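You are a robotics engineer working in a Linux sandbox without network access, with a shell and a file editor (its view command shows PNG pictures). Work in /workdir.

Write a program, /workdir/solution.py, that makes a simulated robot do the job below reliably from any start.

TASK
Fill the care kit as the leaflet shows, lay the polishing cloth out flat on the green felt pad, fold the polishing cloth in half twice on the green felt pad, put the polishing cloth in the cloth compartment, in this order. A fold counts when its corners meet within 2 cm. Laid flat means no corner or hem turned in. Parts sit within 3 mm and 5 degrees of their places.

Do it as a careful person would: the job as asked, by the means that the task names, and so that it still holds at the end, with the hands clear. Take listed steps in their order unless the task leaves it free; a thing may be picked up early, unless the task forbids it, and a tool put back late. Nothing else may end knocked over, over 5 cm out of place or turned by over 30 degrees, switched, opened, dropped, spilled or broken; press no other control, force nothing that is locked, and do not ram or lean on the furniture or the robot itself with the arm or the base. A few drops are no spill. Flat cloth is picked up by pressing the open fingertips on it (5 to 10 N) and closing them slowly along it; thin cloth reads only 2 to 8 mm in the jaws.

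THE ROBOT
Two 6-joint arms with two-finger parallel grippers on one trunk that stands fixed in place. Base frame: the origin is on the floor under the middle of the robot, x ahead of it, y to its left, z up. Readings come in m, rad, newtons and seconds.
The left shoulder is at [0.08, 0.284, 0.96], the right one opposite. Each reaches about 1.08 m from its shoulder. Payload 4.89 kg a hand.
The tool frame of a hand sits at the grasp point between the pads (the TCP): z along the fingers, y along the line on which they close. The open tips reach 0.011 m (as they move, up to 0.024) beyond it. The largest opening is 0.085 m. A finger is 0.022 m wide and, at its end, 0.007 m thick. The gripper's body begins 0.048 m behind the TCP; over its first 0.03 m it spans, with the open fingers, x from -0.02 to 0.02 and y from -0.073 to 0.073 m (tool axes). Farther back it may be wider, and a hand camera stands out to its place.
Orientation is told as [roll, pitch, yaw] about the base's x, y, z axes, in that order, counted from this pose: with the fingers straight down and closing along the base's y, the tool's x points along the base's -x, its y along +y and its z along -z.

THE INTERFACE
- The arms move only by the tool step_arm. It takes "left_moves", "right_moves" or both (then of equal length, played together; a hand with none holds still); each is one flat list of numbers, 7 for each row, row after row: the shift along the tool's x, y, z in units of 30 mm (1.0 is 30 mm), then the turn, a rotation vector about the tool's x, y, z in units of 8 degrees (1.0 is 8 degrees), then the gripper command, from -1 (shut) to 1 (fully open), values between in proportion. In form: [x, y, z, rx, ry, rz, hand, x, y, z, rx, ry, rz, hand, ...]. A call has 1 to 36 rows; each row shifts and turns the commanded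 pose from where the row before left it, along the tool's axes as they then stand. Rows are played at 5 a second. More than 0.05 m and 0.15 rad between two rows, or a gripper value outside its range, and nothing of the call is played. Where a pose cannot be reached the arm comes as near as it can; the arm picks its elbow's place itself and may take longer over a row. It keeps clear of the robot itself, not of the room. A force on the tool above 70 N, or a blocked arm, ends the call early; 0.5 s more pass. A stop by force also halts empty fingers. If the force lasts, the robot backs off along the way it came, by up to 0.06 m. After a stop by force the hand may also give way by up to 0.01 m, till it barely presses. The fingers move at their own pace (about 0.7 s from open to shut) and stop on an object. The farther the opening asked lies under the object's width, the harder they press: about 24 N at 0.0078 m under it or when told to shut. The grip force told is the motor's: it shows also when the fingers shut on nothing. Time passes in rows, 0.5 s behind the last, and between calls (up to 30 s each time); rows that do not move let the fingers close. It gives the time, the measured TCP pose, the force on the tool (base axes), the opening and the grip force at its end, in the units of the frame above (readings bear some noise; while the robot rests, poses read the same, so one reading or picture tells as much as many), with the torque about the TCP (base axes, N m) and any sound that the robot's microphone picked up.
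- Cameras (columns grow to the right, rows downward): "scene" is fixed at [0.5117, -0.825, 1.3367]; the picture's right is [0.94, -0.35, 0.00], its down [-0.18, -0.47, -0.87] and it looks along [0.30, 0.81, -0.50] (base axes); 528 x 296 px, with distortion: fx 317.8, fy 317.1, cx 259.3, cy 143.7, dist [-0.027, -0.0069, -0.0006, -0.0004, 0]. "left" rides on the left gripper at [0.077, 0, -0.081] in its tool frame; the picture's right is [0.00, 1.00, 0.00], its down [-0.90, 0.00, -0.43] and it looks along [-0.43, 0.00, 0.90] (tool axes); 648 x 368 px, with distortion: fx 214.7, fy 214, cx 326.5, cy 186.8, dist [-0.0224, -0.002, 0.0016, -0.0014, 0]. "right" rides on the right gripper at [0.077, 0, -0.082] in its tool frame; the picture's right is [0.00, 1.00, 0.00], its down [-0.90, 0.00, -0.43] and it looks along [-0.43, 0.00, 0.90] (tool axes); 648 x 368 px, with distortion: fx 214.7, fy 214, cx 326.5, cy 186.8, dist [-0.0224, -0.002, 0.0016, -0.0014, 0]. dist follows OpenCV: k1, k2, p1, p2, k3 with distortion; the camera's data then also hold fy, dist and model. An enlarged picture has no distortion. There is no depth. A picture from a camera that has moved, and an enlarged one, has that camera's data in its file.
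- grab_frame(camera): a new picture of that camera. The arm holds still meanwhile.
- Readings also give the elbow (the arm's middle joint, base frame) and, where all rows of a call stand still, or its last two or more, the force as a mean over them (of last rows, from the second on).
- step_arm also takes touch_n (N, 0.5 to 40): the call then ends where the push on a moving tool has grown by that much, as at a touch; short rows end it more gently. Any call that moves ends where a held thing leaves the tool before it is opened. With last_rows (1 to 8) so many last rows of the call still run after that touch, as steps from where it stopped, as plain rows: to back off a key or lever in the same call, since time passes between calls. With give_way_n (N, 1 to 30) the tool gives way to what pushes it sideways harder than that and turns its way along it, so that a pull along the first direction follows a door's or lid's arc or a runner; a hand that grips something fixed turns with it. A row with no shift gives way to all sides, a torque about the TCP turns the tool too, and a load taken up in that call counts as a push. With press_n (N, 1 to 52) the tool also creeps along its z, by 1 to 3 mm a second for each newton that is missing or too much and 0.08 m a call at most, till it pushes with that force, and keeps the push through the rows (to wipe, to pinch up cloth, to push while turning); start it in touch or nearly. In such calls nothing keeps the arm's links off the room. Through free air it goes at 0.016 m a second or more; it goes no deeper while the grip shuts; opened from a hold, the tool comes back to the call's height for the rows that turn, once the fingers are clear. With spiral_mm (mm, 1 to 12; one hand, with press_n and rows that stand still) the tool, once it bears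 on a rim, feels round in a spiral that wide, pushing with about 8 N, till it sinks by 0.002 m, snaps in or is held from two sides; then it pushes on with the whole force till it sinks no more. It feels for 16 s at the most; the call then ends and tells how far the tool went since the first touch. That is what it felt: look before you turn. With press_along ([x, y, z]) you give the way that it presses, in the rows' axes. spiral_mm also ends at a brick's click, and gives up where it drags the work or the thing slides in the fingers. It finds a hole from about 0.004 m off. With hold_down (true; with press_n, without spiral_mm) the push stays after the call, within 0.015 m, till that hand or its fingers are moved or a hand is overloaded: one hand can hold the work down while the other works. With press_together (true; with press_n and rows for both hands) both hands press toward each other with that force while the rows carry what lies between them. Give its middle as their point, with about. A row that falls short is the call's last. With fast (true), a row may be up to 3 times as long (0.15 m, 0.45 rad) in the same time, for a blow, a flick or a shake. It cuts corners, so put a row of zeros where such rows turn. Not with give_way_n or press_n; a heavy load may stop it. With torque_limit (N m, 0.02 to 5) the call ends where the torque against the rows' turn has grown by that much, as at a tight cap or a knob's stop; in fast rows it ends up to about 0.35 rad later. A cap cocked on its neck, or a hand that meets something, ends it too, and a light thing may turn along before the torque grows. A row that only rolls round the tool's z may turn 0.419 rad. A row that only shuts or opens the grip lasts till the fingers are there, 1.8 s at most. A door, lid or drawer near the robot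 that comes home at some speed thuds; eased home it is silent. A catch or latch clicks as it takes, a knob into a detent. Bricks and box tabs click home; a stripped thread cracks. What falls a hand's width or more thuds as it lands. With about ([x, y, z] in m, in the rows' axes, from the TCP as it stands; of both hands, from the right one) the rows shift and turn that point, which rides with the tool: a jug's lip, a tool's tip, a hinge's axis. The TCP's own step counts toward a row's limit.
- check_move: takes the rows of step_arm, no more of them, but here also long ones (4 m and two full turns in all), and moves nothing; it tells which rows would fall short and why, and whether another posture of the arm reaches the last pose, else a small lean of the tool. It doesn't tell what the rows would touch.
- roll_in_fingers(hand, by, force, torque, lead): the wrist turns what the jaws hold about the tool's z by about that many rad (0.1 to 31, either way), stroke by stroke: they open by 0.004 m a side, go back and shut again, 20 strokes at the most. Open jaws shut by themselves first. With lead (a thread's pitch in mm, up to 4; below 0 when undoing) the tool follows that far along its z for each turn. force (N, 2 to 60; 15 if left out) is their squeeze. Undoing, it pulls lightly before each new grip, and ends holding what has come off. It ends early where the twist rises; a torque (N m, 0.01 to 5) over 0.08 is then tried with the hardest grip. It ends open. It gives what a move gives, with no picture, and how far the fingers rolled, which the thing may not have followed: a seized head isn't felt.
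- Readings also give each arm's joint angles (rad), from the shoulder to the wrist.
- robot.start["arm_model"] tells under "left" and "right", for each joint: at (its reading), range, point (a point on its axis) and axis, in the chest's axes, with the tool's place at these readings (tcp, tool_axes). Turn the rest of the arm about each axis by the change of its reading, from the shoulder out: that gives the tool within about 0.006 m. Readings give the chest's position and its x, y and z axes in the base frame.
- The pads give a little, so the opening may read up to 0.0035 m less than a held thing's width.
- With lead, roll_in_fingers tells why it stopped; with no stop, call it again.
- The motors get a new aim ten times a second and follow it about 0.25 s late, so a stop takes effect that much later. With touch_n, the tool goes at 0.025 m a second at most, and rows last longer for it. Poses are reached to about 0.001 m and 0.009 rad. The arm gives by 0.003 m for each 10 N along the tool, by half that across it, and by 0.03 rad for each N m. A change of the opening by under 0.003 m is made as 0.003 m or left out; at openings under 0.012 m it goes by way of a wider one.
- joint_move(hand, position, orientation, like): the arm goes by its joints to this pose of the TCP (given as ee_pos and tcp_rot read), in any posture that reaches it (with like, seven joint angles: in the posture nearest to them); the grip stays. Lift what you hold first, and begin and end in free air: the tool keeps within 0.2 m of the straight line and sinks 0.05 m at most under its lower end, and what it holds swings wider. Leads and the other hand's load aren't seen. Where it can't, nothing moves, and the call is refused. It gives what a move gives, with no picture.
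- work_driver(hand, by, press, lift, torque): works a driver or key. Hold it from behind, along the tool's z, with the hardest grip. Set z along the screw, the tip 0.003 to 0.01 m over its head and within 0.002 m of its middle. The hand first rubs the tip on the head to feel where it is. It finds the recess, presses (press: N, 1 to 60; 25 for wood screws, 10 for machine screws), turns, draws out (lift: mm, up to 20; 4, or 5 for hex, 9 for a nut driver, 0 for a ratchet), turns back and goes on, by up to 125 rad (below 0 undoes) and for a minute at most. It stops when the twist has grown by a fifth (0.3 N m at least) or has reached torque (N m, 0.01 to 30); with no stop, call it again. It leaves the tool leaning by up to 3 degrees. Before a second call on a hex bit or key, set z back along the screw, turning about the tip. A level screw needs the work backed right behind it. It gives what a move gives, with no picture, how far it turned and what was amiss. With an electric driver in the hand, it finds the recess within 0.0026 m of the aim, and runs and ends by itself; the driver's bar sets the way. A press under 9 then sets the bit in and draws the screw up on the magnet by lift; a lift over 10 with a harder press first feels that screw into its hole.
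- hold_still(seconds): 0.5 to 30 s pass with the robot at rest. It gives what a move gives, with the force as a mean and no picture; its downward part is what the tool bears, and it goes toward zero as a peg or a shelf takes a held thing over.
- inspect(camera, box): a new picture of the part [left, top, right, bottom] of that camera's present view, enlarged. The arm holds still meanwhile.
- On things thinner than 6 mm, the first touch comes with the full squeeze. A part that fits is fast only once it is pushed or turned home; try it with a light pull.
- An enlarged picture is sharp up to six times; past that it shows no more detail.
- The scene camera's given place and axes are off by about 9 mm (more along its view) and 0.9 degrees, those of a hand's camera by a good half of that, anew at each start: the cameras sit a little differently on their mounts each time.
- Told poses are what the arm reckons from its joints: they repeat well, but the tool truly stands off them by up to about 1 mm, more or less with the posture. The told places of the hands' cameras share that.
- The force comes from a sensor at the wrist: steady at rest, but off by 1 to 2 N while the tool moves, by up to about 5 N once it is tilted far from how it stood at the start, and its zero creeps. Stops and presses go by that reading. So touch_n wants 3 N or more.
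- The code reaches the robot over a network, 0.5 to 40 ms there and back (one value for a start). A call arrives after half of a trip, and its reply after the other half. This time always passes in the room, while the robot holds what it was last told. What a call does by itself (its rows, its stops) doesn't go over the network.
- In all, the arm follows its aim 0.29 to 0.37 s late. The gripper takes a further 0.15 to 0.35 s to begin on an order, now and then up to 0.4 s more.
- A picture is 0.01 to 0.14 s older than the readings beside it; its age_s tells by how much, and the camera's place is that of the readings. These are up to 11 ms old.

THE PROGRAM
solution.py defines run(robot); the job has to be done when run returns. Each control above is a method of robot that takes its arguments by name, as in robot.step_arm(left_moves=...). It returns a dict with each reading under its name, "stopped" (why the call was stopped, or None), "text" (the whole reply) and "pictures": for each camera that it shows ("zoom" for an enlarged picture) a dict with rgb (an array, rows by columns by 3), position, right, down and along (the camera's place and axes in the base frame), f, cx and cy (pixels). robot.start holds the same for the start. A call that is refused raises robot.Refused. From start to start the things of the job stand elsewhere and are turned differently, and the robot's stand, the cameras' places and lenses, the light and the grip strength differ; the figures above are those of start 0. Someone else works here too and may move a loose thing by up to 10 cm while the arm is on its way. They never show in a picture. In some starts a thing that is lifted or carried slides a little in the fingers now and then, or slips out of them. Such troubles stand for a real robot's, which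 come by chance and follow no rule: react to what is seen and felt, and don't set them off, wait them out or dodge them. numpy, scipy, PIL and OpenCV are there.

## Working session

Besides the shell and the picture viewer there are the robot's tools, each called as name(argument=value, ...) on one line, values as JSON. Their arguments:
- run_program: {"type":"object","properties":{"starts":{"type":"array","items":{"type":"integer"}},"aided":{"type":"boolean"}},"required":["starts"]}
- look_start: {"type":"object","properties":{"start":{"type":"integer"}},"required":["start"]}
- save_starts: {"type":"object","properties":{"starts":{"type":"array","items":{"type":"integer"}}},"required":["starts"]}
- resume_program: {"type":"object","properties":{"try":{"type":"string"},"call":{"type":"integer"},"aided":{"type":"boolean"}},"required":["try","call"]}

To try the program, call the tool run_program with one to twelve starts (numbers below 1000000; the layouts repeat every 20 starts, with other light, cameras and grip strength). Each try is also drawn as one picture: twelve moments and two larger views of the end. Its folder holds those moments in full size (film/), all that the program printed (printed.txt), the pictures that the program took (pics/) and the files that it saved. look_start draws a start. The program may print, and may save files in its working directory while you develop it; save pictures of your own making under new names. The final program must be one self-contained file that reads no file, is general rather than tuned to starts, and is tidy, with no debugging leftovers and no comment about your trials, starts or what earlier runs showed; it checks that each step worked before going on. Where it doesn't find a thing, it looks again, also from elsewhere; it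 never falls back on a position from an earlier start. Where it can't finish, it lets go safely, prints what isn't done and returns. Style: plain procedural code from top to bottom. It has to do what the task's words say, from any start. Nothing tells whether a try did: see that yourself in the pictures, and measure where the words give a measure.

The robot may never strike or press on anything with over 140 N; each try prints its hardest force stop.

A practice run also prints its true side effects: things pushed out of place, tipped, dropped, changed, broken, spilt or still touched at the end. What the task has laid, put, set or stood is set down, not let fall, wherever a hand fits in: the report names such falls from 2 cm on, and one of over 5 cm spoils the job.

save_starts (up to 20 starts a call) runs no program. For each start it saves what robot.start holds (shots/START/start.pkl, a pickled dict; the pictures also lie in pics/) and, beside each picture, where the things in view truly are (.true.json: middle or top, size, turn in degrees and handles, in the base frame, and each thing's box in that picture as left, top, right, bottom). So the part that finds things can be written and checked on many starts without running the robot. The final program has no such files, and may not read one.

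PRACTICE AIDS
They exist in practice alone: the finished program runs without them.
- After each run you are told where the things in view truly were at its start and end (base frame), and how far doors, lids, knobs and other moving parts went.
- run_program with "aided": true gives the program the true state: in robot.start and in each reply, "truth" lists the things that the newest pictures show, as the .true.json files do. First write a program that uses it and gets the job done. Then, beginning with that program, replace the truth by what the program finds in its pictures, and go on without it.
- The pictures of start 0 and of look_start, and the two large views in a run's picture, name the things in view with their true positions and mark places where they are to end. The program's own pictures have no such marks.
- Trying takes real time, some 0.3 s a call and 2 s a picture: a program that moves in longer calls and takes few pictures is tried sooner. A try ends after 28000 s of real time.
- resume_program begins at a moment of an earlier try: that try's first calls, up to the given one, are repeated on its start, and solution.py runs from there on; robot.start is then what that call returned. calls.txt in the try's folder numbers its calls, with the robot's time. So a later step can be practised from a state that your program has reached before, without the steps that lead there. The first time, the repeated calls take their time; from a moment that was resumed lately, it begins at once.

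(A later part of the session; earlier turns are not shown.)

```bash
cd /workdir; cat src/*.py > solution.py; python3 - <<'E'
import cv2,glob,numpy as np
rows=[]
for s in (518,521):
    fs=sorted(glob.glob(f'runs/141_start{s}/pics/*zoom.png'))[-4:]
    ims=[cv2.resize(cv2.imread(f),(420,420)) for f in fs]
    for im,f in zip(ims,fs): cv2.putText(im,str(s)+f[-13:],(5,15),0,0.5,(255,0,255),1)
    rows.append(np.hstack(ims))
cv2.imwrite('v/a.png',np.vstack(rows))
E
for s in 518 521; do grep "stroke\|lay_corner" runs/141_start$s/log.txt | cut -c1-125 | awk 'NR<4 || /F=/' | cut -d' ' -f1,3-8,12-15 | grep -v "0\.8[0-9]*, *$" | head -34; echo; done
```

```text
#39 spread_cloth/lay_corner_down l q=[0.92, -0.0382, 0.8294, 0.7826, -0.1, -0.3] w=0.0316 
#40 lay_corner_down/set_grip l q=[0.92, -0.0384, 0.8295, 0.7826, -0.1, -0.3] w=0.0 
#41 lay_corner_down/stroke l q=[0.8899, -0.0077, 0.7578, 0.004, 0.1, 0.1] w=0.0 
#42 lay_corner_down/stroke l q=[0.8896, -0.0077, 0.7469, 0.004, 0.0, 1.7] w=0.0 stopped
#43 lay_corner_down/stroke l q=[0.9006, -0.018, 0.7472, 0.0032, 1.3, 2.8] w=0.0 
#44 lay_corner_down/stroke l q=[0.9002, -0.0184, 0.8435, -0.0016, -0.3, 0.1] w=0.0 
#47 smoothed_corners/stroke l q=[0.9294, 0.2263, 0.7573, 0.005, -0.4, 0.1] w=0.0 
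#48 smoothed_corners/stroke l q=[0.9304, 0.226, 0.7456, 0.004, 0.0, 1.0] w=0.0 stopped
#49 smoothed_corners/stroke l q=[0.9426, 0.2347, 0.7451, 0.004, -1.8, 3.6] w=0.0 
#50 smoothed_corners/stroke l q=[0.9427, 0.234, 0.8425, -0.0051, -0.2, -0.3] w=0.0 
#51 smoothed_corners/stroke l q=[0.6928, 0.3154, 1.0189, 0.0, 0.0, -0.1] w=0.0 
#52 smoothed_corners/stroke r q=[0.6887, 0.0155, 0.757, 0.002, 0.7, 0.7] w=0.0 
#53 smoothed_corners/stroke r q=[0.6883, 0.0151, 0.7454, 0.002, 0.0, 1.8] w=0.0 stopped
#54 smoothed_corners/stroke r q=[0.6732, -0.0022, 0.7453, -0.0, 1.5, 2.9] w=0.0 
#55 smoothed_corners/stroke r q=[0.6732, -0.0036, 0.842, 0.0, 0.2, -0.4] w=0.0 
#56 stroke/watch_pad r q=[0.6124, -0.1047, 1.0196, -0.0035, -0.5, 1.0] w=0.0 
#59 smoothed_corners/stroke l q=[0.9176, -0.0152, 0.7565, 0.0005, 0.2, 0.0] w=0.0 
#60 smoothed_corners/stroke l q=[0.9182, -0.0154, 0.7477, 0.0005, -0.1, 2.0] w=0.0 stopped
#61 smoothed_corners/stroke l q=[0.9274, -0.02, 0.7479, 0.0005, 0.6, 2.4] w=0.0 
#62 smoothed_corners/stroke l q=[0.9291, -0.0219, 0.8441, 0.0018, 0.9, -0.6] w=0.0 
#65 smoothed_corners/stroke l q=[0.9643, 0.2006, 0.758, -0.0008, -0.1, -0.2] w=0.0 
#66 smoothed_corners/stroke l q=[0.9636, 0.1991, 0.7462, -0.0008, 0.5, 1.2] w=0.0 stopped
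#67 smoothed_corners/stroke l q=[0.965, 0.2105, 0.746, -0.0009, -2.1, 4.5] w=0.0 
#68 smoothed_corners/stroke l q=[0.9653, 0.2124, 0.8428, 0.0002, 0.0, -0.3] w=0.0 
#69 smoothed_corners/stroke l q=[0.6935, 0.3158, 1.0205, -0.0, -0.4, 0.3] w=0.0 
#70 smoothed_corners/stroke r q=[0.7035, -0.0273, 0.7575, 0.0, 0.2, 0.4] w=0.0 
#71 smoothed_corners/stroke r q=[0.7042, -0.0271, 0.7455, -0.0, -0.5, 1.4] w=0.0 stopped
#72 smoothed_corners/stroke r q=[0.6952, -0.0239, 0.7449, -0.002, -0.8, 4.7] w=0.0 
#73 smoothed_corners/stroke r q=[0.6933, -0.0234, 0.8425, 0.0, 0.6, -0.3] w=0.0 
#74 stroke/watch_pad r q=[0.6129, -0.1044, 1.0194, 0.0014, -0.5, 0.6] w=0.0 

#38 spread_cloth/lay_corner_down l q=[0.9702, 0.062, 0.8297, 0.7847, 0.3, -1.3] w=0.0317 
#39 lay_corner_down/set_grip l q=[0.9702, 0.0619, 0.8298, 0.7847, 0.5, -1.6] w=0.0 
#40 lay_corner_down/stroke l q=[0.9397, 0.0924, 0.7577, -0.0001, 0.8, -0.7] w=0.0 
#41 lay_corner_down/stroke l q=[0.9397, 0.0922, 0.7469, 0.0011, 0.6, 1.2] w=0.0 stopped
#42 lay_corner_down/stroke l q=[0.9503, 0.082, 0.7466, 0.0013, 2.4, 1.9] w=0.0 
#43 lay_corner_down/stroke l q=[0.9502, 0.0813, 0.8439, -0.0009, 0.4, -1.5] w=0.0 
#46 smoothed_corners/stroke l q=[0.9513, 0.3324, 0.7587, 0.0007, 0.3, -1.2] w=0.0 
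#47 smoothed_corners/stroke l q=[0.9521, 0.3314, 0.7524, 0.0008, 0.1, -0.1] w=0.0 stopped
#48 smoothed_corners/stroke l q=[1.004, 0.3336, 0.7509, 0.0008, 0.4, -0.9] w=0.0 
#49 smoothed_corners/stroke l q=[1.0055, 0.3334, 0.8499, 0.0001, 0.4, -1.5] w=0.0 
#50 smoothed_corners/stroke l q=[0.7431, 0.4152, 1.02, -0.0, 0.6, -0.6] w=0.0 
#51 smoothed_corners/stroke r q=[0.736, 0.1199, 0.7572, -0.002, -0.2, -0.1] w=0.0 
#52 smoothed_corners/stroke r q=[0.736, 0.1203, 0.7452, -0.002, 0.2, 0.9] w=0.0 stopped
#53 smoothed_corners/stroke r q=[0.7215, 0.1139, 0.745, -0.002, 1.5, 2.3] w=0.0 
#54 smoothed_corners/stroke r q=[0.7211, 0.1138, 0.8419, -0.002, 0.0, -0.7] w=0.0 
#55 stroke/watch_pad r q=[0.6637, -0.0047, 1.02, 0.0027, 0.3, -1.9] w=0.0 
#58 smoothed_corners/stroke l q=[0.9927, 0.3346, 0.7585, 0.0002, -0.2, -0.7] w=0.0 
#59 smoothed_corners/stroke l q=[0.9926, 0.3352, 0.7477, 0.0005, -0.1, 0.9] w=0.0 stopped
#60 smoothed_corners/stroke l q=[1.0186, 0.3341, 0.7476, 0.0017, 0.9, 3.4] w=0.0 
#61 smoothed_corners/stroke l q=[1.0192, 0.3355, 0.8448, 0.0019, 0.9, -0.9] w=0.0 
#62 smoothed_corners/stroke l q=[0.7838, 0.3737, 0.7566, -0.005, 0.5, 0.0] w=0.0 
#63 smoothed_corners/stroke l q=[0.7851, 0.3738, 0.7451, -0.005, 0.8, 1.0] w=0.0 stopped
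#64 smoothed_corners/stroke l q=[0.7635, 0.3746, 0.7452, -0.005, 0.2, 3.1] w=0.0 
#65 smoothed_corners/stroke l q=[0.7617, 0.3753, 0.8416, 0.004, 0.3, -0.9] w=0.0 
#68 smoothed_corners/stroke l q=[1.0067, 0.338, 0.7572, 0.0003, 0.6, -1.0] w=0.0 
#69 smoothed_corners/stroke l q=[1.0078, 0.3369, 0.7484, 0.0003, -0.4, -0.2] w=0.0 stopped
#70 smoothed_corners/stroke l q=[1.0351, 0.33, 0.7468, 0.0003, 0.5, -0.7] w=0.0 
#71 smoothed_corners/stroke l q=[1.0368, 0.3302, 0.8465, 0.0005, 0.8, -1.2] w=0.0 
#72 smoothed_corners/stroke l q=[0.7425, 0.4174, 1.0189, -0.004, -0.1, -0.4] w=0.0 
#73 smoothed_corners/stroke r q=[0.7365, 0.1411, 0.7576, -0.002, 0.0, -0.3] w=0.0 
#74 smoothed_corners/stroke r q=[0.7374, 0.1401, 0.7451, -0.002, -0.3, 1.6] w=0.0 stopped
#75 smoothed_corners/stroke r q=[0.7306, 0.1438, 0.7448, -0.002, -0.6, 3.3] w=0.0 
#76 smoothed_corners/stroke r q=[0.7279, 0.1431, 0.8429, 0.007, 0.2, -0.5] w=0.0 
#77 stroke/watch_pad r q=[0.6624, -0.0048, 1.0182, -0.005, 0.3, -1.6] w=0.0 
```

View /workdir/v/a.png

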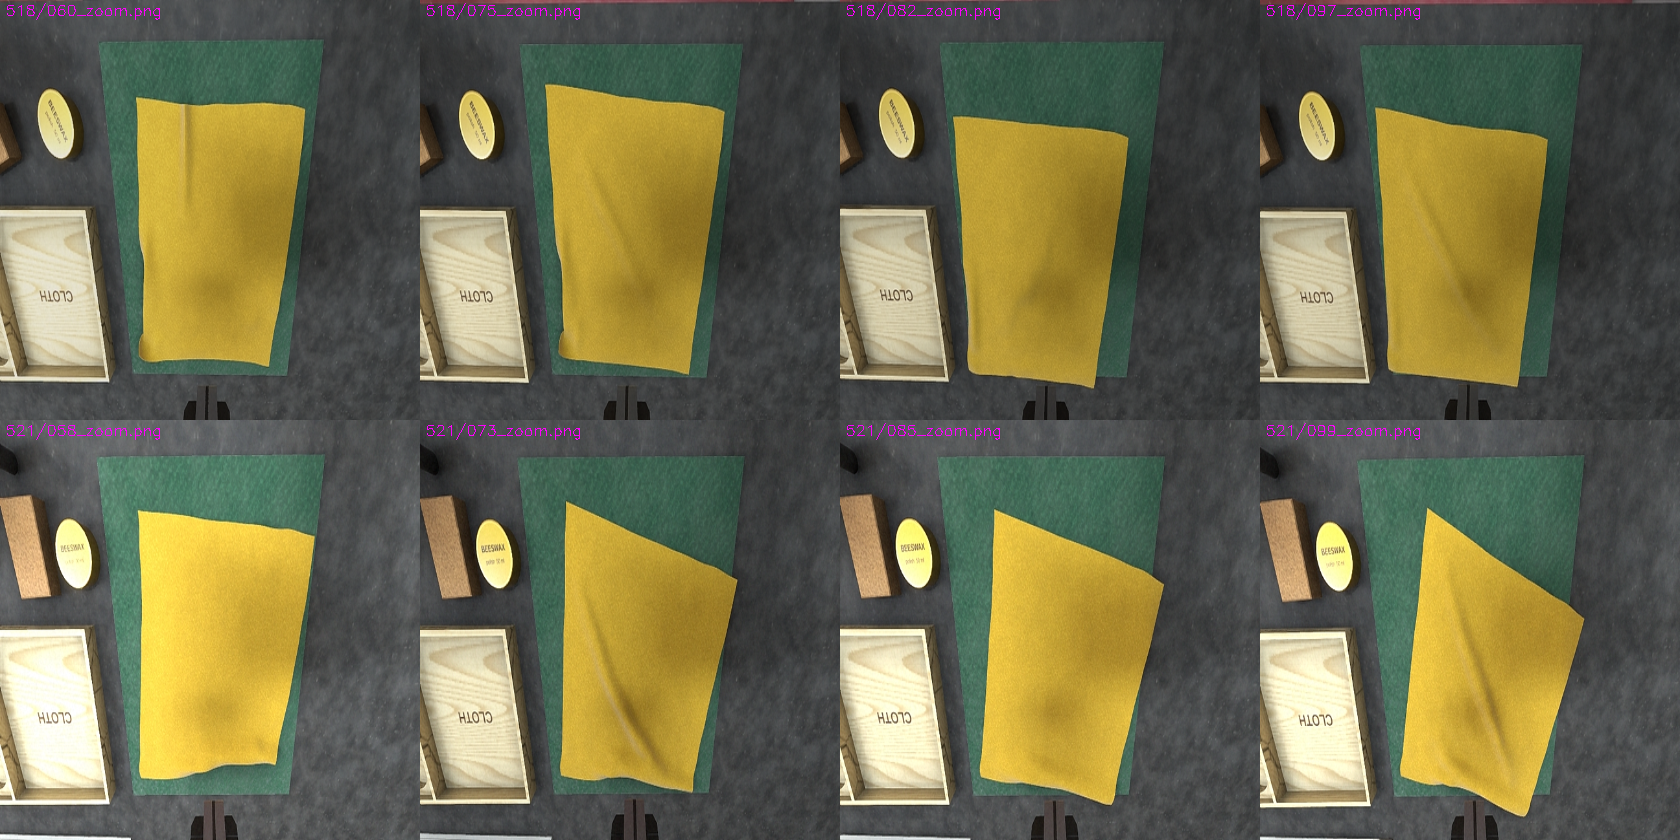

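```bash
cd /workdir && cat src/*.py > solution.py && python3 -m py_compile solution.py && cp solution.py dev/solution_142.py && diff dev/solution_140.py solution.py; awk 'length>120' solution.py | wc -l; grep -n "open(\|pickle\|truth\|log(" solution.py
```

```text
1598,1599c1598,1602
<     """Draw the held cloth over the table's edge, which opens it, and swing it round square onto the pad."""
<     arc = [placed(S["pad"], vec(0.118, -0.118, PAD_SIZE[2] + 0.012))]
---
>     """Draw the held cloth over the table's edge, which opens it, and swing it round square onto the pad.
> 
>     The cloth trails a little to the side that the hand faces, so the hand keeps to the other side.
>     """
>     arc = [placed(S["pad"], vec(0.112, -0.127, PAD_SIZE[2] + 0.012)) - 0.011 * heading(yaw - QUARTER / 2)]
1672c1675
<             return corners if blunt < 0.022 and area(points) > 0.93 * SIDE ** 2 and on_pad(corners, 0.015) else None
---
>             return corners if blunt < 0.022 and area(points) > 0.93 * SIDE ** 2 and on_pad(corners, 0.025) else None
0
213:# Colours as ranges of log(red / green), log(green / blue) and log(brightness), against the table's grey.
297:    red, green, blue = np.log(pixels).T
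319:    relative = np.log(colour / S["grey"][hand])
```

run_program(starts=[535,536,537,538,539,540,541,542,543,544,545,546])

```text
start 535: the program ran to its end; ended at 400 s after 207 calls; force stops 0; side effects: none; picture: runs/142_start535/film.png
truly, at the start (base frame, m): cork block middle [0.685, -0.12, 0.755], turned -87.0 degrees; wax tin middle [0.633, -0.262, 0.756], turned -30.0 degrees; wax brush middle [0.681, -0.558, 0.77], turned 113.0 degrees; oil bottle middle [0.696, -0.446, 0.786], turned 168.0 degrees; yellow wax stick middle [0.628, -0.41, 0.771], turned -110.0 degrees; red wax stick middle [0.714, -0.305, 0.771], turned 64.0 degrees; black wax stick middle [0.717, -0.364, 0.771], turned -68.0 degrees; polishing cloth middle [0.865, 0.424, 0.757], its own corners [[0.784, 0.492, 0.742], [0.759, 0.416, 0.75], [0.956, 0.38, 0.741], [0.958, 0.495, 0.741]], 29% lying open; green felt pad top [0.795, 0.115, 0.743], turned -90.0 degrees; cloth compartment top [0.862, -0.2, 0.746], turned -90.0 degrees; care kit tray middle [0.862, -0.27, 0.757], turned -90.0 degrees
truly, at the end (base frame, m): cork block middle [0.832, -0.337, 0.761], turned -90.0 degrees; wax tin middle [0.92, -0.339, 0.762], turned -31.0 degrees; wax brush middle [0.921, -0.403, 0.776], turned 113.0 degrees; oil bottle middle [0.864, -0.403, 0.792], turned 168.0 degrees; yellow wax stick middle [0.785, -0.381, 0.777], turned -110.0 degrees; red wax stick middle [0.785, -0.418, 0.777], turned 64.0 degrees; black wax stick middle [0.819, -0.399, 0.777], turned -68.0 degrees; polishing cloth middle [0.865, -0.196, 0.749], its own corners [[0.79, -0.127, 0.748], [0.794, -0.131, 0.75], [0.802, -0.125, 0.747], [0.793, -0.13, 0.747]], 27% lying open;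 green felt pad top [0.795, 0.115, 0.743], turned -90.0 degrees; cloth compartment top [0.863, -0.198, 0.746], turned -90.0 degrees; care kit tray middle [0.862, -0.268, 0.757], turned -90.0 degrees
The job is done.

start 536: the program ran to its end; ended at 550 s after 300 calls; force stops 0; side effects: none; picture: runs/142_start536/film.png
truly, at the start (base frame, m): cork block middle [0.695, -0.23, 0.755], turned -97.0 degrees; wax tin middle [0.709, -0.096, 0.756], turned -87.0 degrees; wax brush middle [0.7, -0.333, 0.77], turned 81.0 degrees; oil bottle middle [0.651, -0.428, 0.786], turned 133.0 degrees; yellow wax stick middle [0.61, -0.147, 0.771], turned -110.0 degrees; red wax stick middle [0.636, -0.313, 0.771], turned 164.0 degrees; black wax stick middle [0.688, -0.171, 0.771], turned 1.0 degrees; polishing cloth middle [0.785, 0.488, 0.756], its own corners [[0.712, 0.532, 0.748], [0.69, 0.456, 0.749], [0.881, 0.455, 0.741], [0.826, 0.576, 0.744]], 31% lying open; green felt pad top [0.795, 0.115, 0.743], turned -90.0 degrees; cloth compartment top [0.862, -0.2, 0.746], turned -90.0 degrees
truly, at the end (base frame, m): cork block middle [0.832, -0.337, 0.761], turned -90.0 degrees; wax tin middle [0.92, -0.338, 0.761], turned 11.0 degrees; wax brush middle [0.922, -0.403, 0.776], turned 78.0 degrees; oil bottle middle [0.864, -0.404, 0.792], turned 132.0 degrees; yellow wax stick middle [0.786, -0.382, 0.777], turned -111.0 degrees; red wax stick middle [0.786, -0.419, 0.777], turned 164.0 degrees; black wax stick middle [0.819, -0.401, 0.777], turned 11.0 degrees; polishing cloth middle [0.864, -0.197, 0.749], its own corners [[0.791, -0.127, 0.747], [0.793, -0.13, 0.754], [0.803, -0.123, 0.747], [0.798, -0.127, 0.747]], 26%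 lying open; green felt pad top [0.795, 0.115, 0.743], turned -90.0 degrees; cloth compartment top [0.862, -0.198, 0.746], turned -90.0 degrees; care kit tray middle [0.862, -0.268, 0.757], turned -90.0 degrees
The job is done.

start 537: the program ran to its end; ended at 401 s after 202 calls; force stops 0; side effects: none; picture: runs/142_start537/film.png
truly, at the start (base frame, m): cork block middle [0.655, -0.196, 0.755], turned -14.0 degrees; wax tin middle [0.714, -0.102, 0.756], turned -92.0 degrees; wax brush middle [0.708, -0.318, 0.77], turned -62.0 degrees; oil bottle middle [0.804, -0.502, 0.786], turned -67.0 degrees; yellow wax stick middle [0.721, -0.475, 0.771], turned 27.0 degrees; red wax stick middle [0.724, -0.231, 0.771], turned 25.0 degrees; black wax stick middle [0.734, -0.436, 0.771], turned 5.0 degrees; polishing cloth middle [0.811, 0.412, 0.756], its own corners [[0.724, 0.419, 0.741], [0.728, 0.344, 0.75], [0.901, 0.429, 0.741], [0.826, 0.524, 0.741]], 31% lying open; green felt pad top [0.795, 0.115, 0.743], turned -90.0 degrees; cloth compartment top [0.862, -0.2, 0.746], turned -90.0 degrees; care kit tray middle [0.862, -0.27, 0.757], turned -90.0 degrees
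truly, at the end (base frame, m): cork block middle [0.833, -0.337, 0.761], turned -90.0 degrees; wax tin middle [0.919, -0.338, 0.762], turned -93.0 degrees; wax brush middle [0.922, -0.404, 0.776], turned -61.0 degrees; oil bottle middle [0.865, -0.403, 0.792], turned -68.0 degrees; yellow wax stick middle [0.785, -0.381, 0.777], turned 1.0 degrees; red wax stick middle [0.784, -0.419, 0.777], turned 25.0 degrees; black wax stick middle [0.819, -0.4, 0.777], turned 4.0 degrees; polishing cloth middle [0.867, -0.198, 0.749], its own corners [[0.791, -0.13, 0.747], [0.795, -0.133, 0.75], [0.804, -0.125, 0.747], [0.795, -0.131, 0.747]], 27% lying open; green felt pad top [0.795, 0.115, 0.743], turned -90.0 degrees; cloth compartment top [0.862, -0.198, 0.746], turned -90.0 degrees; care kit tray middle [0.862, -0.268, 0.757], turned -90.0 degrees
The job is done.

start 538: the program ran to its end; ended at 564 s after 292 calls; force stops 0; side effects: none; picture: runs/142_start538/film.png
truly, at the start (base frame, m): cork block middle [0.702, -0.263, 0.755], turned -163.0 degrees; wax tin middle [0.687, -0.129, 0.756], turned 29.0 degrees; wax brush middle [0.638, -0.415, 0.77], turned -61.0 degrees; oil bottle middle [0.71, -0.354, 0.786], turned -90.0 degrees; yellow wax stick middle [0.76, -0.484, 0.771], turned -54.0 degrees; red wax stick middle [0.637, -0.269, 0.771], turned 52.0 degrees; black wax stick middle [0.757, -0.537, 0.771], turned 143.0 degrees; polishing cloth middle [0.854, 0.445, 0.755], its own corners [[0.746, 0.434, 0.741], [0.779, 0.367, 0.75], [0.933, 0.49, 0.741], [0.857, 0.543, 0.741]], 28% lying open; green felt pad top [0.795, 0.115, 0.743], turned -90.0 degrees; cloth compartment top [0.862, -0.2, 0.746], turned -90.0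 degrees; care kit tray middle [0.862, -0.27, 0.757], turned -90.0 degrees
truly, at the end (base frame, m): cork block middle [0.831, -0.338, 0.761], turned -90.0 degrees; wax tin middle [0.92, -0.339, 0.762], turned -151.0 degrees; wax brush middle [0.922, -0.404, 0.776], turned -61.0 degrees; oil bottle middle [0.865, -0.404, 0.792], turned -90.0 degrees; yellow wax stick middle [0.784, -0.382, 0.777], turned -75.0 degrees; red wax stick middle [0.784, -0.42, 0.777], turned 52.0 degrees; black wax stick middle [0.818, -0.401, 0.777], turned 145.0 degrees; polishing cloth middle [0.862, -0.202, 0.749], its own corners [[0.782, -0.139, 0.747], [0.787, -0.139, 0.75], [0.795, -0.135, 0.747], [0.786, -0.141, 0.747]], 26% lying open; green felt pad top [0.795, 0.115, 0.743], turned -90.0 degrees; cloth compartment top [0.862, -0.199, 0.746], turned -90.0 degrees; care kit tray middle [0.862, -0.269, 0.757], turned -90.0 degrees
The job is done.

start 539: the program ran to its end; ended at 501 s after 264 calls; force stops 0; side effects: none; picture: runs/142_start539/film.png
truly, at the start (base frame, m): cork block middle [0.748, -0.152, 0.755], turned -114.0 degrees; wax tin middle [0.676, -0.061, 0.756], turned -94.0 degrees; wax brush middle [0.672, -0.253, 0.77], turned 28.0 degrees; oil bottle middle [0.756, -0.291, 0.786], turned 53.0 degrees; yellow wax stick middle [0.814, -0.483, 0.771], turned 130.0 degrees; red wax stick middle [0.735, -0.043, 0.771], turned 24.0 degrees; black wax stick middle [0.811, -0.436, 0.771], turned -11.0 degrees; polishing cloth middle [0.932, 0.45, 0.757], its own corners [[0.825, 0.445, 0.742], [0.858, 0.377, 0.748], [1.022, 0.483, 0.741], [0.915, 0.553, 0.741]], 28% lying open; green felt pad top [0.845, 0.165, 0.743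], turned -90.0 degrees; cloth compartment top [0.912, -0.15, 0.746], turned -90.0 degrees
truly, at the end (base frame, m): cork block middle [0.881, -0.288, 0.761], turned -90.0 degrees; wax tin middle [0.969, -0.289, 0.762], turned -94.0 degrees; wax brush middle [0.971, -0.354, 0.776], turned 28.0 degrees; oil bottle middle [0.915, -0.354, 0.792], turned 54.0 degrees; yellow wax stick middle [0.836, -0.332, 0.777], turned 129.0 degrees; red wax stick middle [0.836, -0.37, 0.777], turned 31.0 degrees; black wax stick middle [0.869, -0.351, 0.777], turned -11.0 degrees; polishing cloth middle [0.919, -0.143, 0.749], its own corners [[0.846, -0.071, 0.747], [0.848, -0.074, 0.752], [0.856, -0.075, 0.747], [0.848, -0.077, 0.747]], 27% lying open; green felt pad top [0.845, 0.165, 0.743], turned -90.0 degrees; cloth compartment top [0.912, -0.149, 0.746], turned -90.0 degrees; care kit tray middle [0.912, -0.219, 0.757], turned -90.0 degrees
The job is done.

start 540: the program ran to its end; ended at 412 s after 207 calls; force stops 0; side effects: none; picture: runs/142_start540/film.png
truly, at the start (base frame, m): cork block middle [0.742, -0.123, 0.755], turned 178.0 degrees; wax tin middle [0.687, -0.008, 0.756], turned -85.0 degrees; wax brush middle [0.757, -0.22, 0.77], turned -63.0 degrees; oil bottle middle [0.757, -0.307, 0.786], turned -105.0 degrees; yellow wax stick middle [0.7, -0.277, 0.771], turned -88.0 degrees; red wax stick middle [0.686, -0.15, 0.771], turned 168.0 degrees; black wax stick middle [0.776, -0.425, 0.771], turned 149.0 degrees; polishing cloth middle [0.948, 0.533, 0.757], its own corners [[0.846, 0.575, 0.741], [0.845, 0.498, 0.75], [1.034, 0.529, 0.741], [0.968, 0.628, 0.742]], 30% lying open; green felt pad top [0.845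, 0.215, 0.743], turned -90.0 degrees; cloth compartment top [0.912, -0.1, 0.746], turned -90.0 degrees
truly, at the end (base frame, m): cork block middle [0.882, -0.237, 0.761], turned -90.0 degrees; wax tin middle [0.969, -0.24, 0.762], turned -85.0 degrees; wax brush middle [0.972, -0.304, 0.776], turned -61.0 degrees; oil bottle middle [0.916, -0.304, 0.792], turned -104.0 degrees; yellow wax stick middle [0.836, -0.281, 0.777], turned -89.0 degrees; red wax stick middle [0.834, -0.319, 0.777], turned 168.0 degrees; black wax stick middle [0.867, -0.301, 0.777], turned 149.0 degrees; polishing cloth middle [0.917, -0.095, 0.749], its own corners [[0.844, -0.022, 0.747], [0.846, -0.028, 0.752], [0.857, -0.023, 0.747], [0.849, -0.026, 0.747]], 27% lying open; green felt pad top [0.845, 0.215, 0.743], turned -90.0 degrees; cloth compartment top [0.912, -0.099, 0.746], turned -90.0 degrees; care kit tray middle [0.912, -0.169, 0.757], turned -90.0 degrees
The job is done.

start 541: the program ran to its end; ended at 414 s after 209 calls; force stops 0; side effects: none; picture: runs/142_start541/film.png
truly, at the start (base frame, m): cork block middle [0.743, -0.076, 0.755], turned -88.0 degrees; wax tin middle [0.747, -0.001, 0.756], turned 93.0 degrees; wax brush middle [0.668, -0.162, 0.77], turned -174.0 degrees; oil bottle middle [0.734, -0.317, 0.786], turned 154.0 degrees; yellow wax stick middle [0.839, -0.391, 0.771], turned 150.0 degrees; red wax stick middle [0.675, -0.275, 0.771], turned -86.0 degrees; black wax stick middle [0.673, -0.094, 0.771], turned -63.0 degrees; polishing cloth middle [0.89, 0.503, 0.758], its own corners [[0.814, 0.563, 0.756], [0.79, 0.495, 0.749], [0.984, 0.458, 0.741], [0.955, 0.592, 0.741]], 27% lying open; green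 felt pad top [0.845, 0.215, 0.743], turned -90.0 degrees; cloth compartment top [0.912, -0.1, 0.746], turned -90.0 degrees
truly, at the end (base frame, m): cork block middle [0.882, -0.238, 0.761], turned -90.0 degrees; wax tin middle [0.97, -0.239, 0.762], turned 82.0 degrees; wax brush middle [0.973, -0.304, 0.776], turned 165.0 degrees; oil bottle middle [0.914, -0.305, 0.792], turned 153.0 degrees; yellow wax stick middle [0.835, -0.282, 0.777], turned 150.0 degrees; red wax stick middle [0.835, -0.32, 0.777], turned -86.0 degrees; black wax stick middle [0.867, -0.301, 0.777], turned -63.0 degrees; polishing cloth middle [0.916, -0.1, 0.748], its own corners [[0.839, -0.033, 0.748], [0.842, -0.036, 0.75], [0.851, -0.029, 0.747], [0.843, -0.033, 0.747]], 26% lying open; green felt pad top [0.845, 0.215, 0.743], turned -90.0 degrees; cloth compartment top [0.912, -0.099, 0.746], turned -90.0 degrees; care kit tray middle [0.912, -0.169, 0.757], turned -90.0 degrees
The job is done.

start 542: the program ran to its end; ended at 323 s after 207 calls; force stops 0; side effects: none; picture: runs/142_start542/film.png
truly, at the start (base frame, m): cork block middle [0.752, -0.131, 0.755], turned -90.0 degrees; wax tin middle [0.757, -0.05, 0.756], turned -58.0 degrees; wax brush middle [0.75, -0.31, 0.77], turned 153.0 degrees; oil bottle middle [0.671, -0.068, 0.786], turned -131.0 degrees; yellow wax stick middle [0.691, -0.425, 0.771], turned 44.0 degrees; red wax stick middle [0.731, -0.386, 0.771], turned -48.0 degrees; black wax stick middle [0.677, -0.156, 0.771], turned 173.0 degrees; polishing cloth middle [0.911, 0.526, 0.759], its own corners [[0.82, 0.546, 0.746], [0.835, 0.468, 0.756], [0.999, 0.542, 0.741], [0.944, 0.636, 0.741]], 26% lying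 open; green felt pad top [0.845, 0.165, 0.743], turned -90.0 degrees; cloth compartment top [0.912, -0.15, 0.746], turned -90.0 degrees; care kit tray middle [0.912, -0.22, 0.757], turned -90.0 degrees
truly, at the end (base frame, m): cork block middle [0.752, -0.131, 0.755], turned -90.0 degrees; wax tin middle [0.753, -0.049, 0.756], turned -62.0 degrees; wax brush middle [0.75, -0.31, 0.77], turned 153.0 degrees; oil bottle middle [0.671, -0.068, 0.786], turned -131.0 degrees; yellow wax stick middle [0.691, -0.425, 0.771], turned 44.0 degrees; red wax stick middle [0.731, -0.386, 0.771], turned -48.0 degrees; black wax stick middle [0.677, -0.156, 0.771], turned 173.0 degrees; polishing cloth middle [0.911, 0.526, 0.759], its own corners [[0.82, 0.546, 0.746], [0.835, 0.468, 0.756], [0.999, 0.542, 0.741], [0.944, 0.636, 0.741]], 26% lying open; green felt pad top [0.845, 0.165, 0.743], turned -90.0 degrees; cloth compartment top [0.912, -0.15, 0.746], turned -90.0 degrees; care kit tray middle [0.912, -0.22, 0.757], turned -90.0 degrees
Stopped: the wax tin could not be packed. Not done: fill the care kit; lay the cloth out flat; fold the cloth twice; put the cloth in its compartment.

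start 543: the program ran to its end; ended at 497 s after 270 calls; force stops 0; side effects: none; picture: runs/142_start543/film.png
truly, at the start (base frame, m): cork block middle [0.653, -0.134, 0.755], turned -90.0 degrees; wax tin middle [0.653, -0.056, 0.756], turned 169.0 degrees; wax brush middle [0.694, -0.377, 0.77], turned 8.0 degrees; oil bottle middle [0.668, -0.221, 0.786], turned -110.0 degrees; yellow wax stick middle [0.636, -0.363, 0.771], turned -131.0 degrees; red wax stick middle [0.735, -0.537, 0.771], turned -172.0 degrees; black wax stick middle [0.673, -0.459, 0.771], turned -133.0 degrees; polishing cloth middle [0.787, 0.511, 0.757], its own corners [[0.694, 0.546, 0.741], [0.695, 0.467, 0.749], [0.872, 0.515, 0.741], [0.86, 0.607, 0.743]], 28% lying open; green felt pad top [0.795, 0.165, 0.743], turned -90.0 degrees; cloth compartment top [0.862, -0.15, 0.746], turned -90.0 degrees; care kit tray middle [0.862, -0.22, 0.757], turned -90.0 degrees
truly, at the end (base frame, m): cork block middle [0.832, -0.288, 0.761], turned -90.0 degrees; wax tin middle [0.92, -0.289, 0.762], turned 168.0 degrees; wax brush middle [0.922, -0.355, 0.776], turned 8.0 degrees; oil bottle middle [0.866, -0.354, 0.792], turned -110.0 degrees; yellow wax stick middle [0.786, -0.332, 0.777], turned -132.0 degrees; red wax stick middle [0.785, -0.371, 0.777], turned -173.0 degrees; black wax stick middle [0.818, -0.353, 0.777], turned -133.0 degrees; polishing cloth middle [0.865, -0.146, 0.749], its own corners [[0.791, -0.074, 0.748], [0.794, -0.08, 0.75], [0.802, -0.075, 0.747], [0.794, -0.079, 0.747]], 26% lying open; green felt pad top [0.795, 0.165, 0.743], turned -90.0 degrees; cloth compartment top [0.862, -0.15, 0.746], turned -90.0 degrees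; care kit tray middle [0.862, -0.22, 0.757], turned -90.0 degrees
The job is done.

start 544: the program ran to its end; ended at 403 s after 208 calls; force stops 0; side effects: none; picture: runs/142_start544/film.png
truly, at the start (base frame, m): cork block middle [0.689, -0.104, 0.755], turned -93.0 degrees; wax tin middle [0.712, -0.344, 0.756], turned 77.0 degrees; wax brush middle [0.627, -0.329, 0.77], turned -93.0 degrees; oil bottle middle [0.614, -0.265, 0.786], turned -2.0 degrees; yellow wax stick middle [0.714, -0.506, 0.771], turned -4.0 degrees; red wax stick middle [0.717, -0.262, 0.771], turned 30.0 degrees; black wax stick middle [0.898, -0.501, 0.771], turned -16.0 degrees; polishing cloth middle [0.872, 0.437, 0.757], its own corners [[0.802, 0.449, 0.741], [0.786, 0.382, 0.749], [0.955, 0.456, 0.741], [0.882, 0.538, 0.741]], 25% lying open; green felt pad top [0.795, 0.115, 0.743], turned -90.0 degrees; cloth compartment top [0.862, -0.2, 0.746], turned -90.0 degrees; care kit tray middle [0.862, -0.27, 0.757], turned -90.0 degrees
truly, at the end (base frame, m): cork block middle [0.831, -0.336, 0.761], turned -90.0 degrees; wax tin middle [0.92, -0.339, 0.762], turned 76.0 degrees; wax brush middle [0.92, -0.403, 0.776], turned -78.0 degrees; oil bottle middle [0.865, -0.402, 0.792], turned -3.0 degrees; yellow wax stick middle [0.785, -0.38, 0.777], turned -5.0 degrees; red wax stick middle [0.785, -0.418, 0.777], turned 30.0 degrees; black wax stick middle [0.82, -0.398, 0.777], turned -16.0 degrees; polishing cloth middle [0.866, -0.197, 0.749], its own corners [[0.792, -0.127, 0.747], [0.794, -0.13, 0.751], [0.803, -0.125, 0.747], [0.795, -0.131, 0.747]], 27% lying open; green felt pad top [0.795, 0.115, 0.743], turned -90.0 degrees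; cloth compartment top [0.863, -0.197, 0.746], turned -90.0 degrees; care kit tray middle [0.862, -0.267, 0.757], turned -90.0 degrees
The job is done.

start 545: the program ran to its end; ended at 444 s after 234 calls; force stops 0; side effects: none; picture: runs/142_start545/film.png
truly, at the start (base frame, m): cork block middle [0.66, -0.166, 0.755], turned 94.0 degrees; wax tin middle [0.7, -0.092, 0.756], turned -87.0 degrees; wax brush middle [0.716, -0.259, 0.77], turned -115.0 degrees; oil bottle middle [0.668, -0.332, 0.786], turned 10.0 degrees; yellow wax stick middle [0.65, -0.481, 0.771], turned 3.0 degrees; red wax stick middle [0.663, -0.244, 0.771], turned 84.0 degrees; black wax stick middle [0.647, -0.393, 0.771], turned 97.0 degrees; polishing cloth middle [0.795, 0.476, 0.756], its own corners [[0.686, 0.485, 0.741], [0.709, 0.412, 0.75], [0.871, 0.496, 0.741], [0.841, 0.581, 0.741]], 29% lying open; green felt pad top [0.795, 0.115, 0.743], turned -90.0 degrees; cloth compartment top [0.862, -0.2, 0.746], turned -90.0 degrees; care kit tray middle [0.862, -0.27, 0.757], turned -90.0 degrees
truly, at the end (base frame, m): cork block middle [0.831, -0.337, 0.761], turned 90.0 degrees; wax tin middle [0.921, -0.338, 0.762], turned -77.0 degrees; wax brush middle [0.921, -0.403, 0.776], turned -122.0 degrees; oil bottle middle [0.866, -0.403, 0.792], turned 10.0 degrees; yellow wax stick middle [0.786, -0.38, 0.777], turned 3.0 degrees; red wax stick middle [0.785, -0.419, 0.777], turned 83.0 degrees; black wax stick middle [0.819, -0.4, 0.777], turned 97.0 degrees; polishing cloth middle [0.867, -0.193, 0.749], its own corners [[0.794, -0.12, 0.747], [0.796, -0.128, 0.751], [0.808, -0.118, 0.747], [0.798, -0.124, 0.747]], 27% lying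 open; green felt pad top [0.795, 0.115, 0.743], turned -90.0 degrees; cloth compartment top [0.863, -0.198, 0.746], turned -90.0 degrees; care kit tray middle [0.862, -0.268, 0.757], turned -90.0 degrees
The job is done.

start 546: the program ran to its end; ended at 438 s after 229 calls; force stops 0; side effects: none; picture: runs/142_start546/film.png
truly, at the start (base frame, m): cork block middle [0.671, -0.163, 0.755], turned -71.0 degrees; wax tin middle [0.676, -0.055, 0.756], turned -82.0 degrees; wax brush middle [0.715, -0.524, 0.77], turned -51.0 degrees; oil bottle middle [0.717, -0.283, 0.786], turned 118.0 degrees; yellow wax stick middle [0.636, -0.459, 0.771], turned 116.0 degrees; red wax stick middle [0.653, -0.281, 0.771], turned -88.0 degrees; black wax stick middle [0.652, -0.358, 0.771], turned -99.0 degrees; polishing cloth middle [0.813, 0.548, 0.755], its own corners [[0.731, 0.549, 0.741], [0.729, 0.48, 0.75], [0.919, 0.574, 0.741], [0.802, 0.639, 0.741]], 29% lying open; green felt pad top [0.795, 0.165, 0.743], turned -90.0 degrees; cloth compartment top [0.862, -0.15, 0.746], turned -90.0 degrees; care kit tray middle [0.862, -0.22, 0.757], turned -90.0 degrees
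truly, at the end (base frame, m): cork block middle [0.832, -0.287, 0.761], turned -90.0 degrees; wax tin middle [0.919, -0.287, 0.762], turned -82.0 degrees; wax brush middle [0.922, -0.353, 0.776], turned -51.0 degrees; oil bottle middle [0.864, -0.352, 0.792], turned 123.0 degrees; yellow wax stick middle [0.785, -0.331, 0.777], turned 115.0 degrees; red wax stick middle [0.785, -0.369, 0.777], turned -87.0 degrees; black wax stick middle [0.818, -0.349, 0.777], turned -100.0 degrees; polishing cloth middle [0.868, -0.144, 0.749], its own corners [[0.793, -0.075, 0.748], [0.796, -0.079, 0.751], [0.806, -0.07, 0.747], [0.797, -0.077, 0.747]], 27% lying open; green felt pad top [0.795, 0.165, 0.743], turned -90.0 degrees; cloth compartment top [0.863, -0.148, 0.746], turned -90.0 degrees; care kit tray middle [0.862, -0.218, 0.757], turned -90.0 degrees
The job is done.
```

```bash
cd /workdir; ls runs/142_start542/pics/*.png | wc -l; python3 - <<'E'
import cv2,glob,numpy as np
fs=sorted(glob.glob('runs/142_start542/pics/*zoom.png'))[:24]
ims=[cv2.resize(cv2.imread(f),(270,250)) for f in fs]
for im,f in zip(ims,fs): cv2.putText(im,f[-12:-4],(5,15),0,0.5,(255,0,255),1)
ims+=[ims[0]*0]*(24-len(ims))
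cv2.imwrite('v/a.png',np.vstack([np.hstack(ims[i:i+6]) for i in range(0,24,6)]))
E
sed -n 1,60p runs/142_start542/calls.txt | awk '{printf "%s:%s:%s ",$1,$2,$4}'; echo; grep -n "def pack_part" -A45 src/40_kit.py | cut -d- -f2-; grep -n "def fill_kit" -A40 src/40_kit.py | cut -d- -f2-
```

```text
65
1:2.1:step_arm 2:2.1:grab_frame 3:4.2:step_arm 4:6.6:step_arm 5:7.8:step_arm 6:9.7:step_arm 7:9.7:grab_frame 8:16.1:step_arm 9:16.1:grab_frame 10:16.1:grab_frame 11:19.2:step_arm 12:19.2:grab_frame 13:19.3:grab_frame 14:23.0:step_arm 15:23.0:grab_frame 16:23.1:grab_frame 17:29.9:step_arm 18:33.7:step_arm 19:33.7:grab_frame 20:35.2:step_arm 21:35.2:grab_frame 22:36.7:step_arm 23:36.7:grab_frame 24:43.8:step_arm 25:43.8:inspect 26:45.2:step_arm 27:46.8:step_arm 28:49.0:step_arm 29:50.2:step_arm 30:51.9:step_arm 31:51.9:inspect 32:52.8:step_arm 33:54.5:step_arm 34:55.3:step_arm 35:59.3:step_arm 36:60.8:step_arm 37:62.0:step_arm 38:66.0:step_arm 39:66.0:grab_frame 40:68.0:step_arm 41:68.0:grab_frame 42:69.4:step_arm 43:69.5:grab_frame 44:72.4:step_arm 45:72.4:grab_frame 46:78.4:step_arm 47:78.4:inspect 48:81.1:step_arm 49:81.1:inspect 50:82.5:step_arm 51:84.1:step_arm 52:86.1:step_arm 53:87.4:step_arm 54:89.1:step_arm 55:89.1:inspect 56:90.1:step_arm 57:91.9:step_arm 58:92.7:step_arm 59:97.4:step_arm 60:98.8:step_arm 
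227:def pack_part(name, grasp, probes):
    """Take the held part to its pocket. If it slides in the jaws or will not go in, set it down where it stood."""
    back = here("right")
    del S["loose"][name]
    if carry_part(name, grasp, seat_pose(name, grasp)):
        in_hand = part_points(name, held_place(name, grasp), 0.006)
        if track_tray(look("right", pocket_place(name)[:3], 0.26), [in_hand]) and seat_part(name, grasp, probes):
            S["packed"].append(name)
    if name not in S["packed"] and has_load():
        if apart(here("right"), back) < 0.005 or carry_part(name, grasp, back):
            lower_onto(back)
    set_grip(["right"], grasp["width"] + 0.005)
    return name in S["packed"]


def standing_place():
    """Where a fallen part is stood up: on the pad, so near the table's edge that a level hand has room."""
    return vec(S["edge"] + 0.06, S["pad"][1] - 0.11, pad_top(), 0)


def lying_grasp(name, place):
    """The hand's pose on a lying part, slanted toward the part's foot, and the pose in which the part stands.

    None where the fingers have no room beside the part.
    """
    part, near = PARTS[name], surroundings(name, place)
    waist = place[:3] + (part["waist"] - height_of(name) / 2) * heading(place[3]) + part["size"] / 2 * UP
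    outward = arm_plane("right", waist)
    yaw = outward + np.clip(wrap(place[3] - outward), -2.85, 2.85)
    options = []
    for slant in np.arange(-0.1, 0.55, 0.05):
        clear_lying = (part["size"] / 2 - 0.002 - 0.011 * abs(np.sin(slant))) / np.cos(slant)
        clear_standing = (part["waist"] - 0.004 - 0.011 * np.cos(slant)) / max(np.sin(slant), 0.01)
        past_axis = min(0.016, clear_lying, clear_standing) + tip_shortfall(part["size"])
        q = advanced(pose(waist, yaw, -slant * heading(yaw)[:2]), past_axis)
        upright = advanced(pose(standing_place()[:3] + part["waist"] * UP, 0, (QUARTER - slant, 0)), past_axis)
        room = min(clearance(q, part["size"] + spare, near, [WRIST_BOX]) for spare in (0, 0.008, 0.016))
        if within_reach(q) and room > -0.001:
            options.append((min(room, 0.002) + 0.004 * slant + 0.3 * min(past_axis, 0.012), q, upright))
    return max(options, key=lambda option: option[0])[1:] if options else None


def stand_up(name, q, upright):
    """Take a part that lies on its side and set it upright. Returns whether that was done."""
    size, high = PARTS[name]["size"], S["table"] + 0.14
    move("right", at_level(advanced(q, -0.06), high - 0.02), advanced(q, -0.06), width=size + 0.016)
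416:def fill_kit():
    for aside in SIDE_STEPS:
        overview(aside)
        if len(S["loose"]) == len(PARTS):
            break
    missing = list(PARTS)
    for _ in range(2):
        for name in missing:
            find_and_pack(name)
        missing = empty_pockets()
        if not missing:
            return
        S["packed"] = [name for name in PARTS if name not in missing]
    raise Stuck(f"the {missing[0]} does not stay in its pocket")
```

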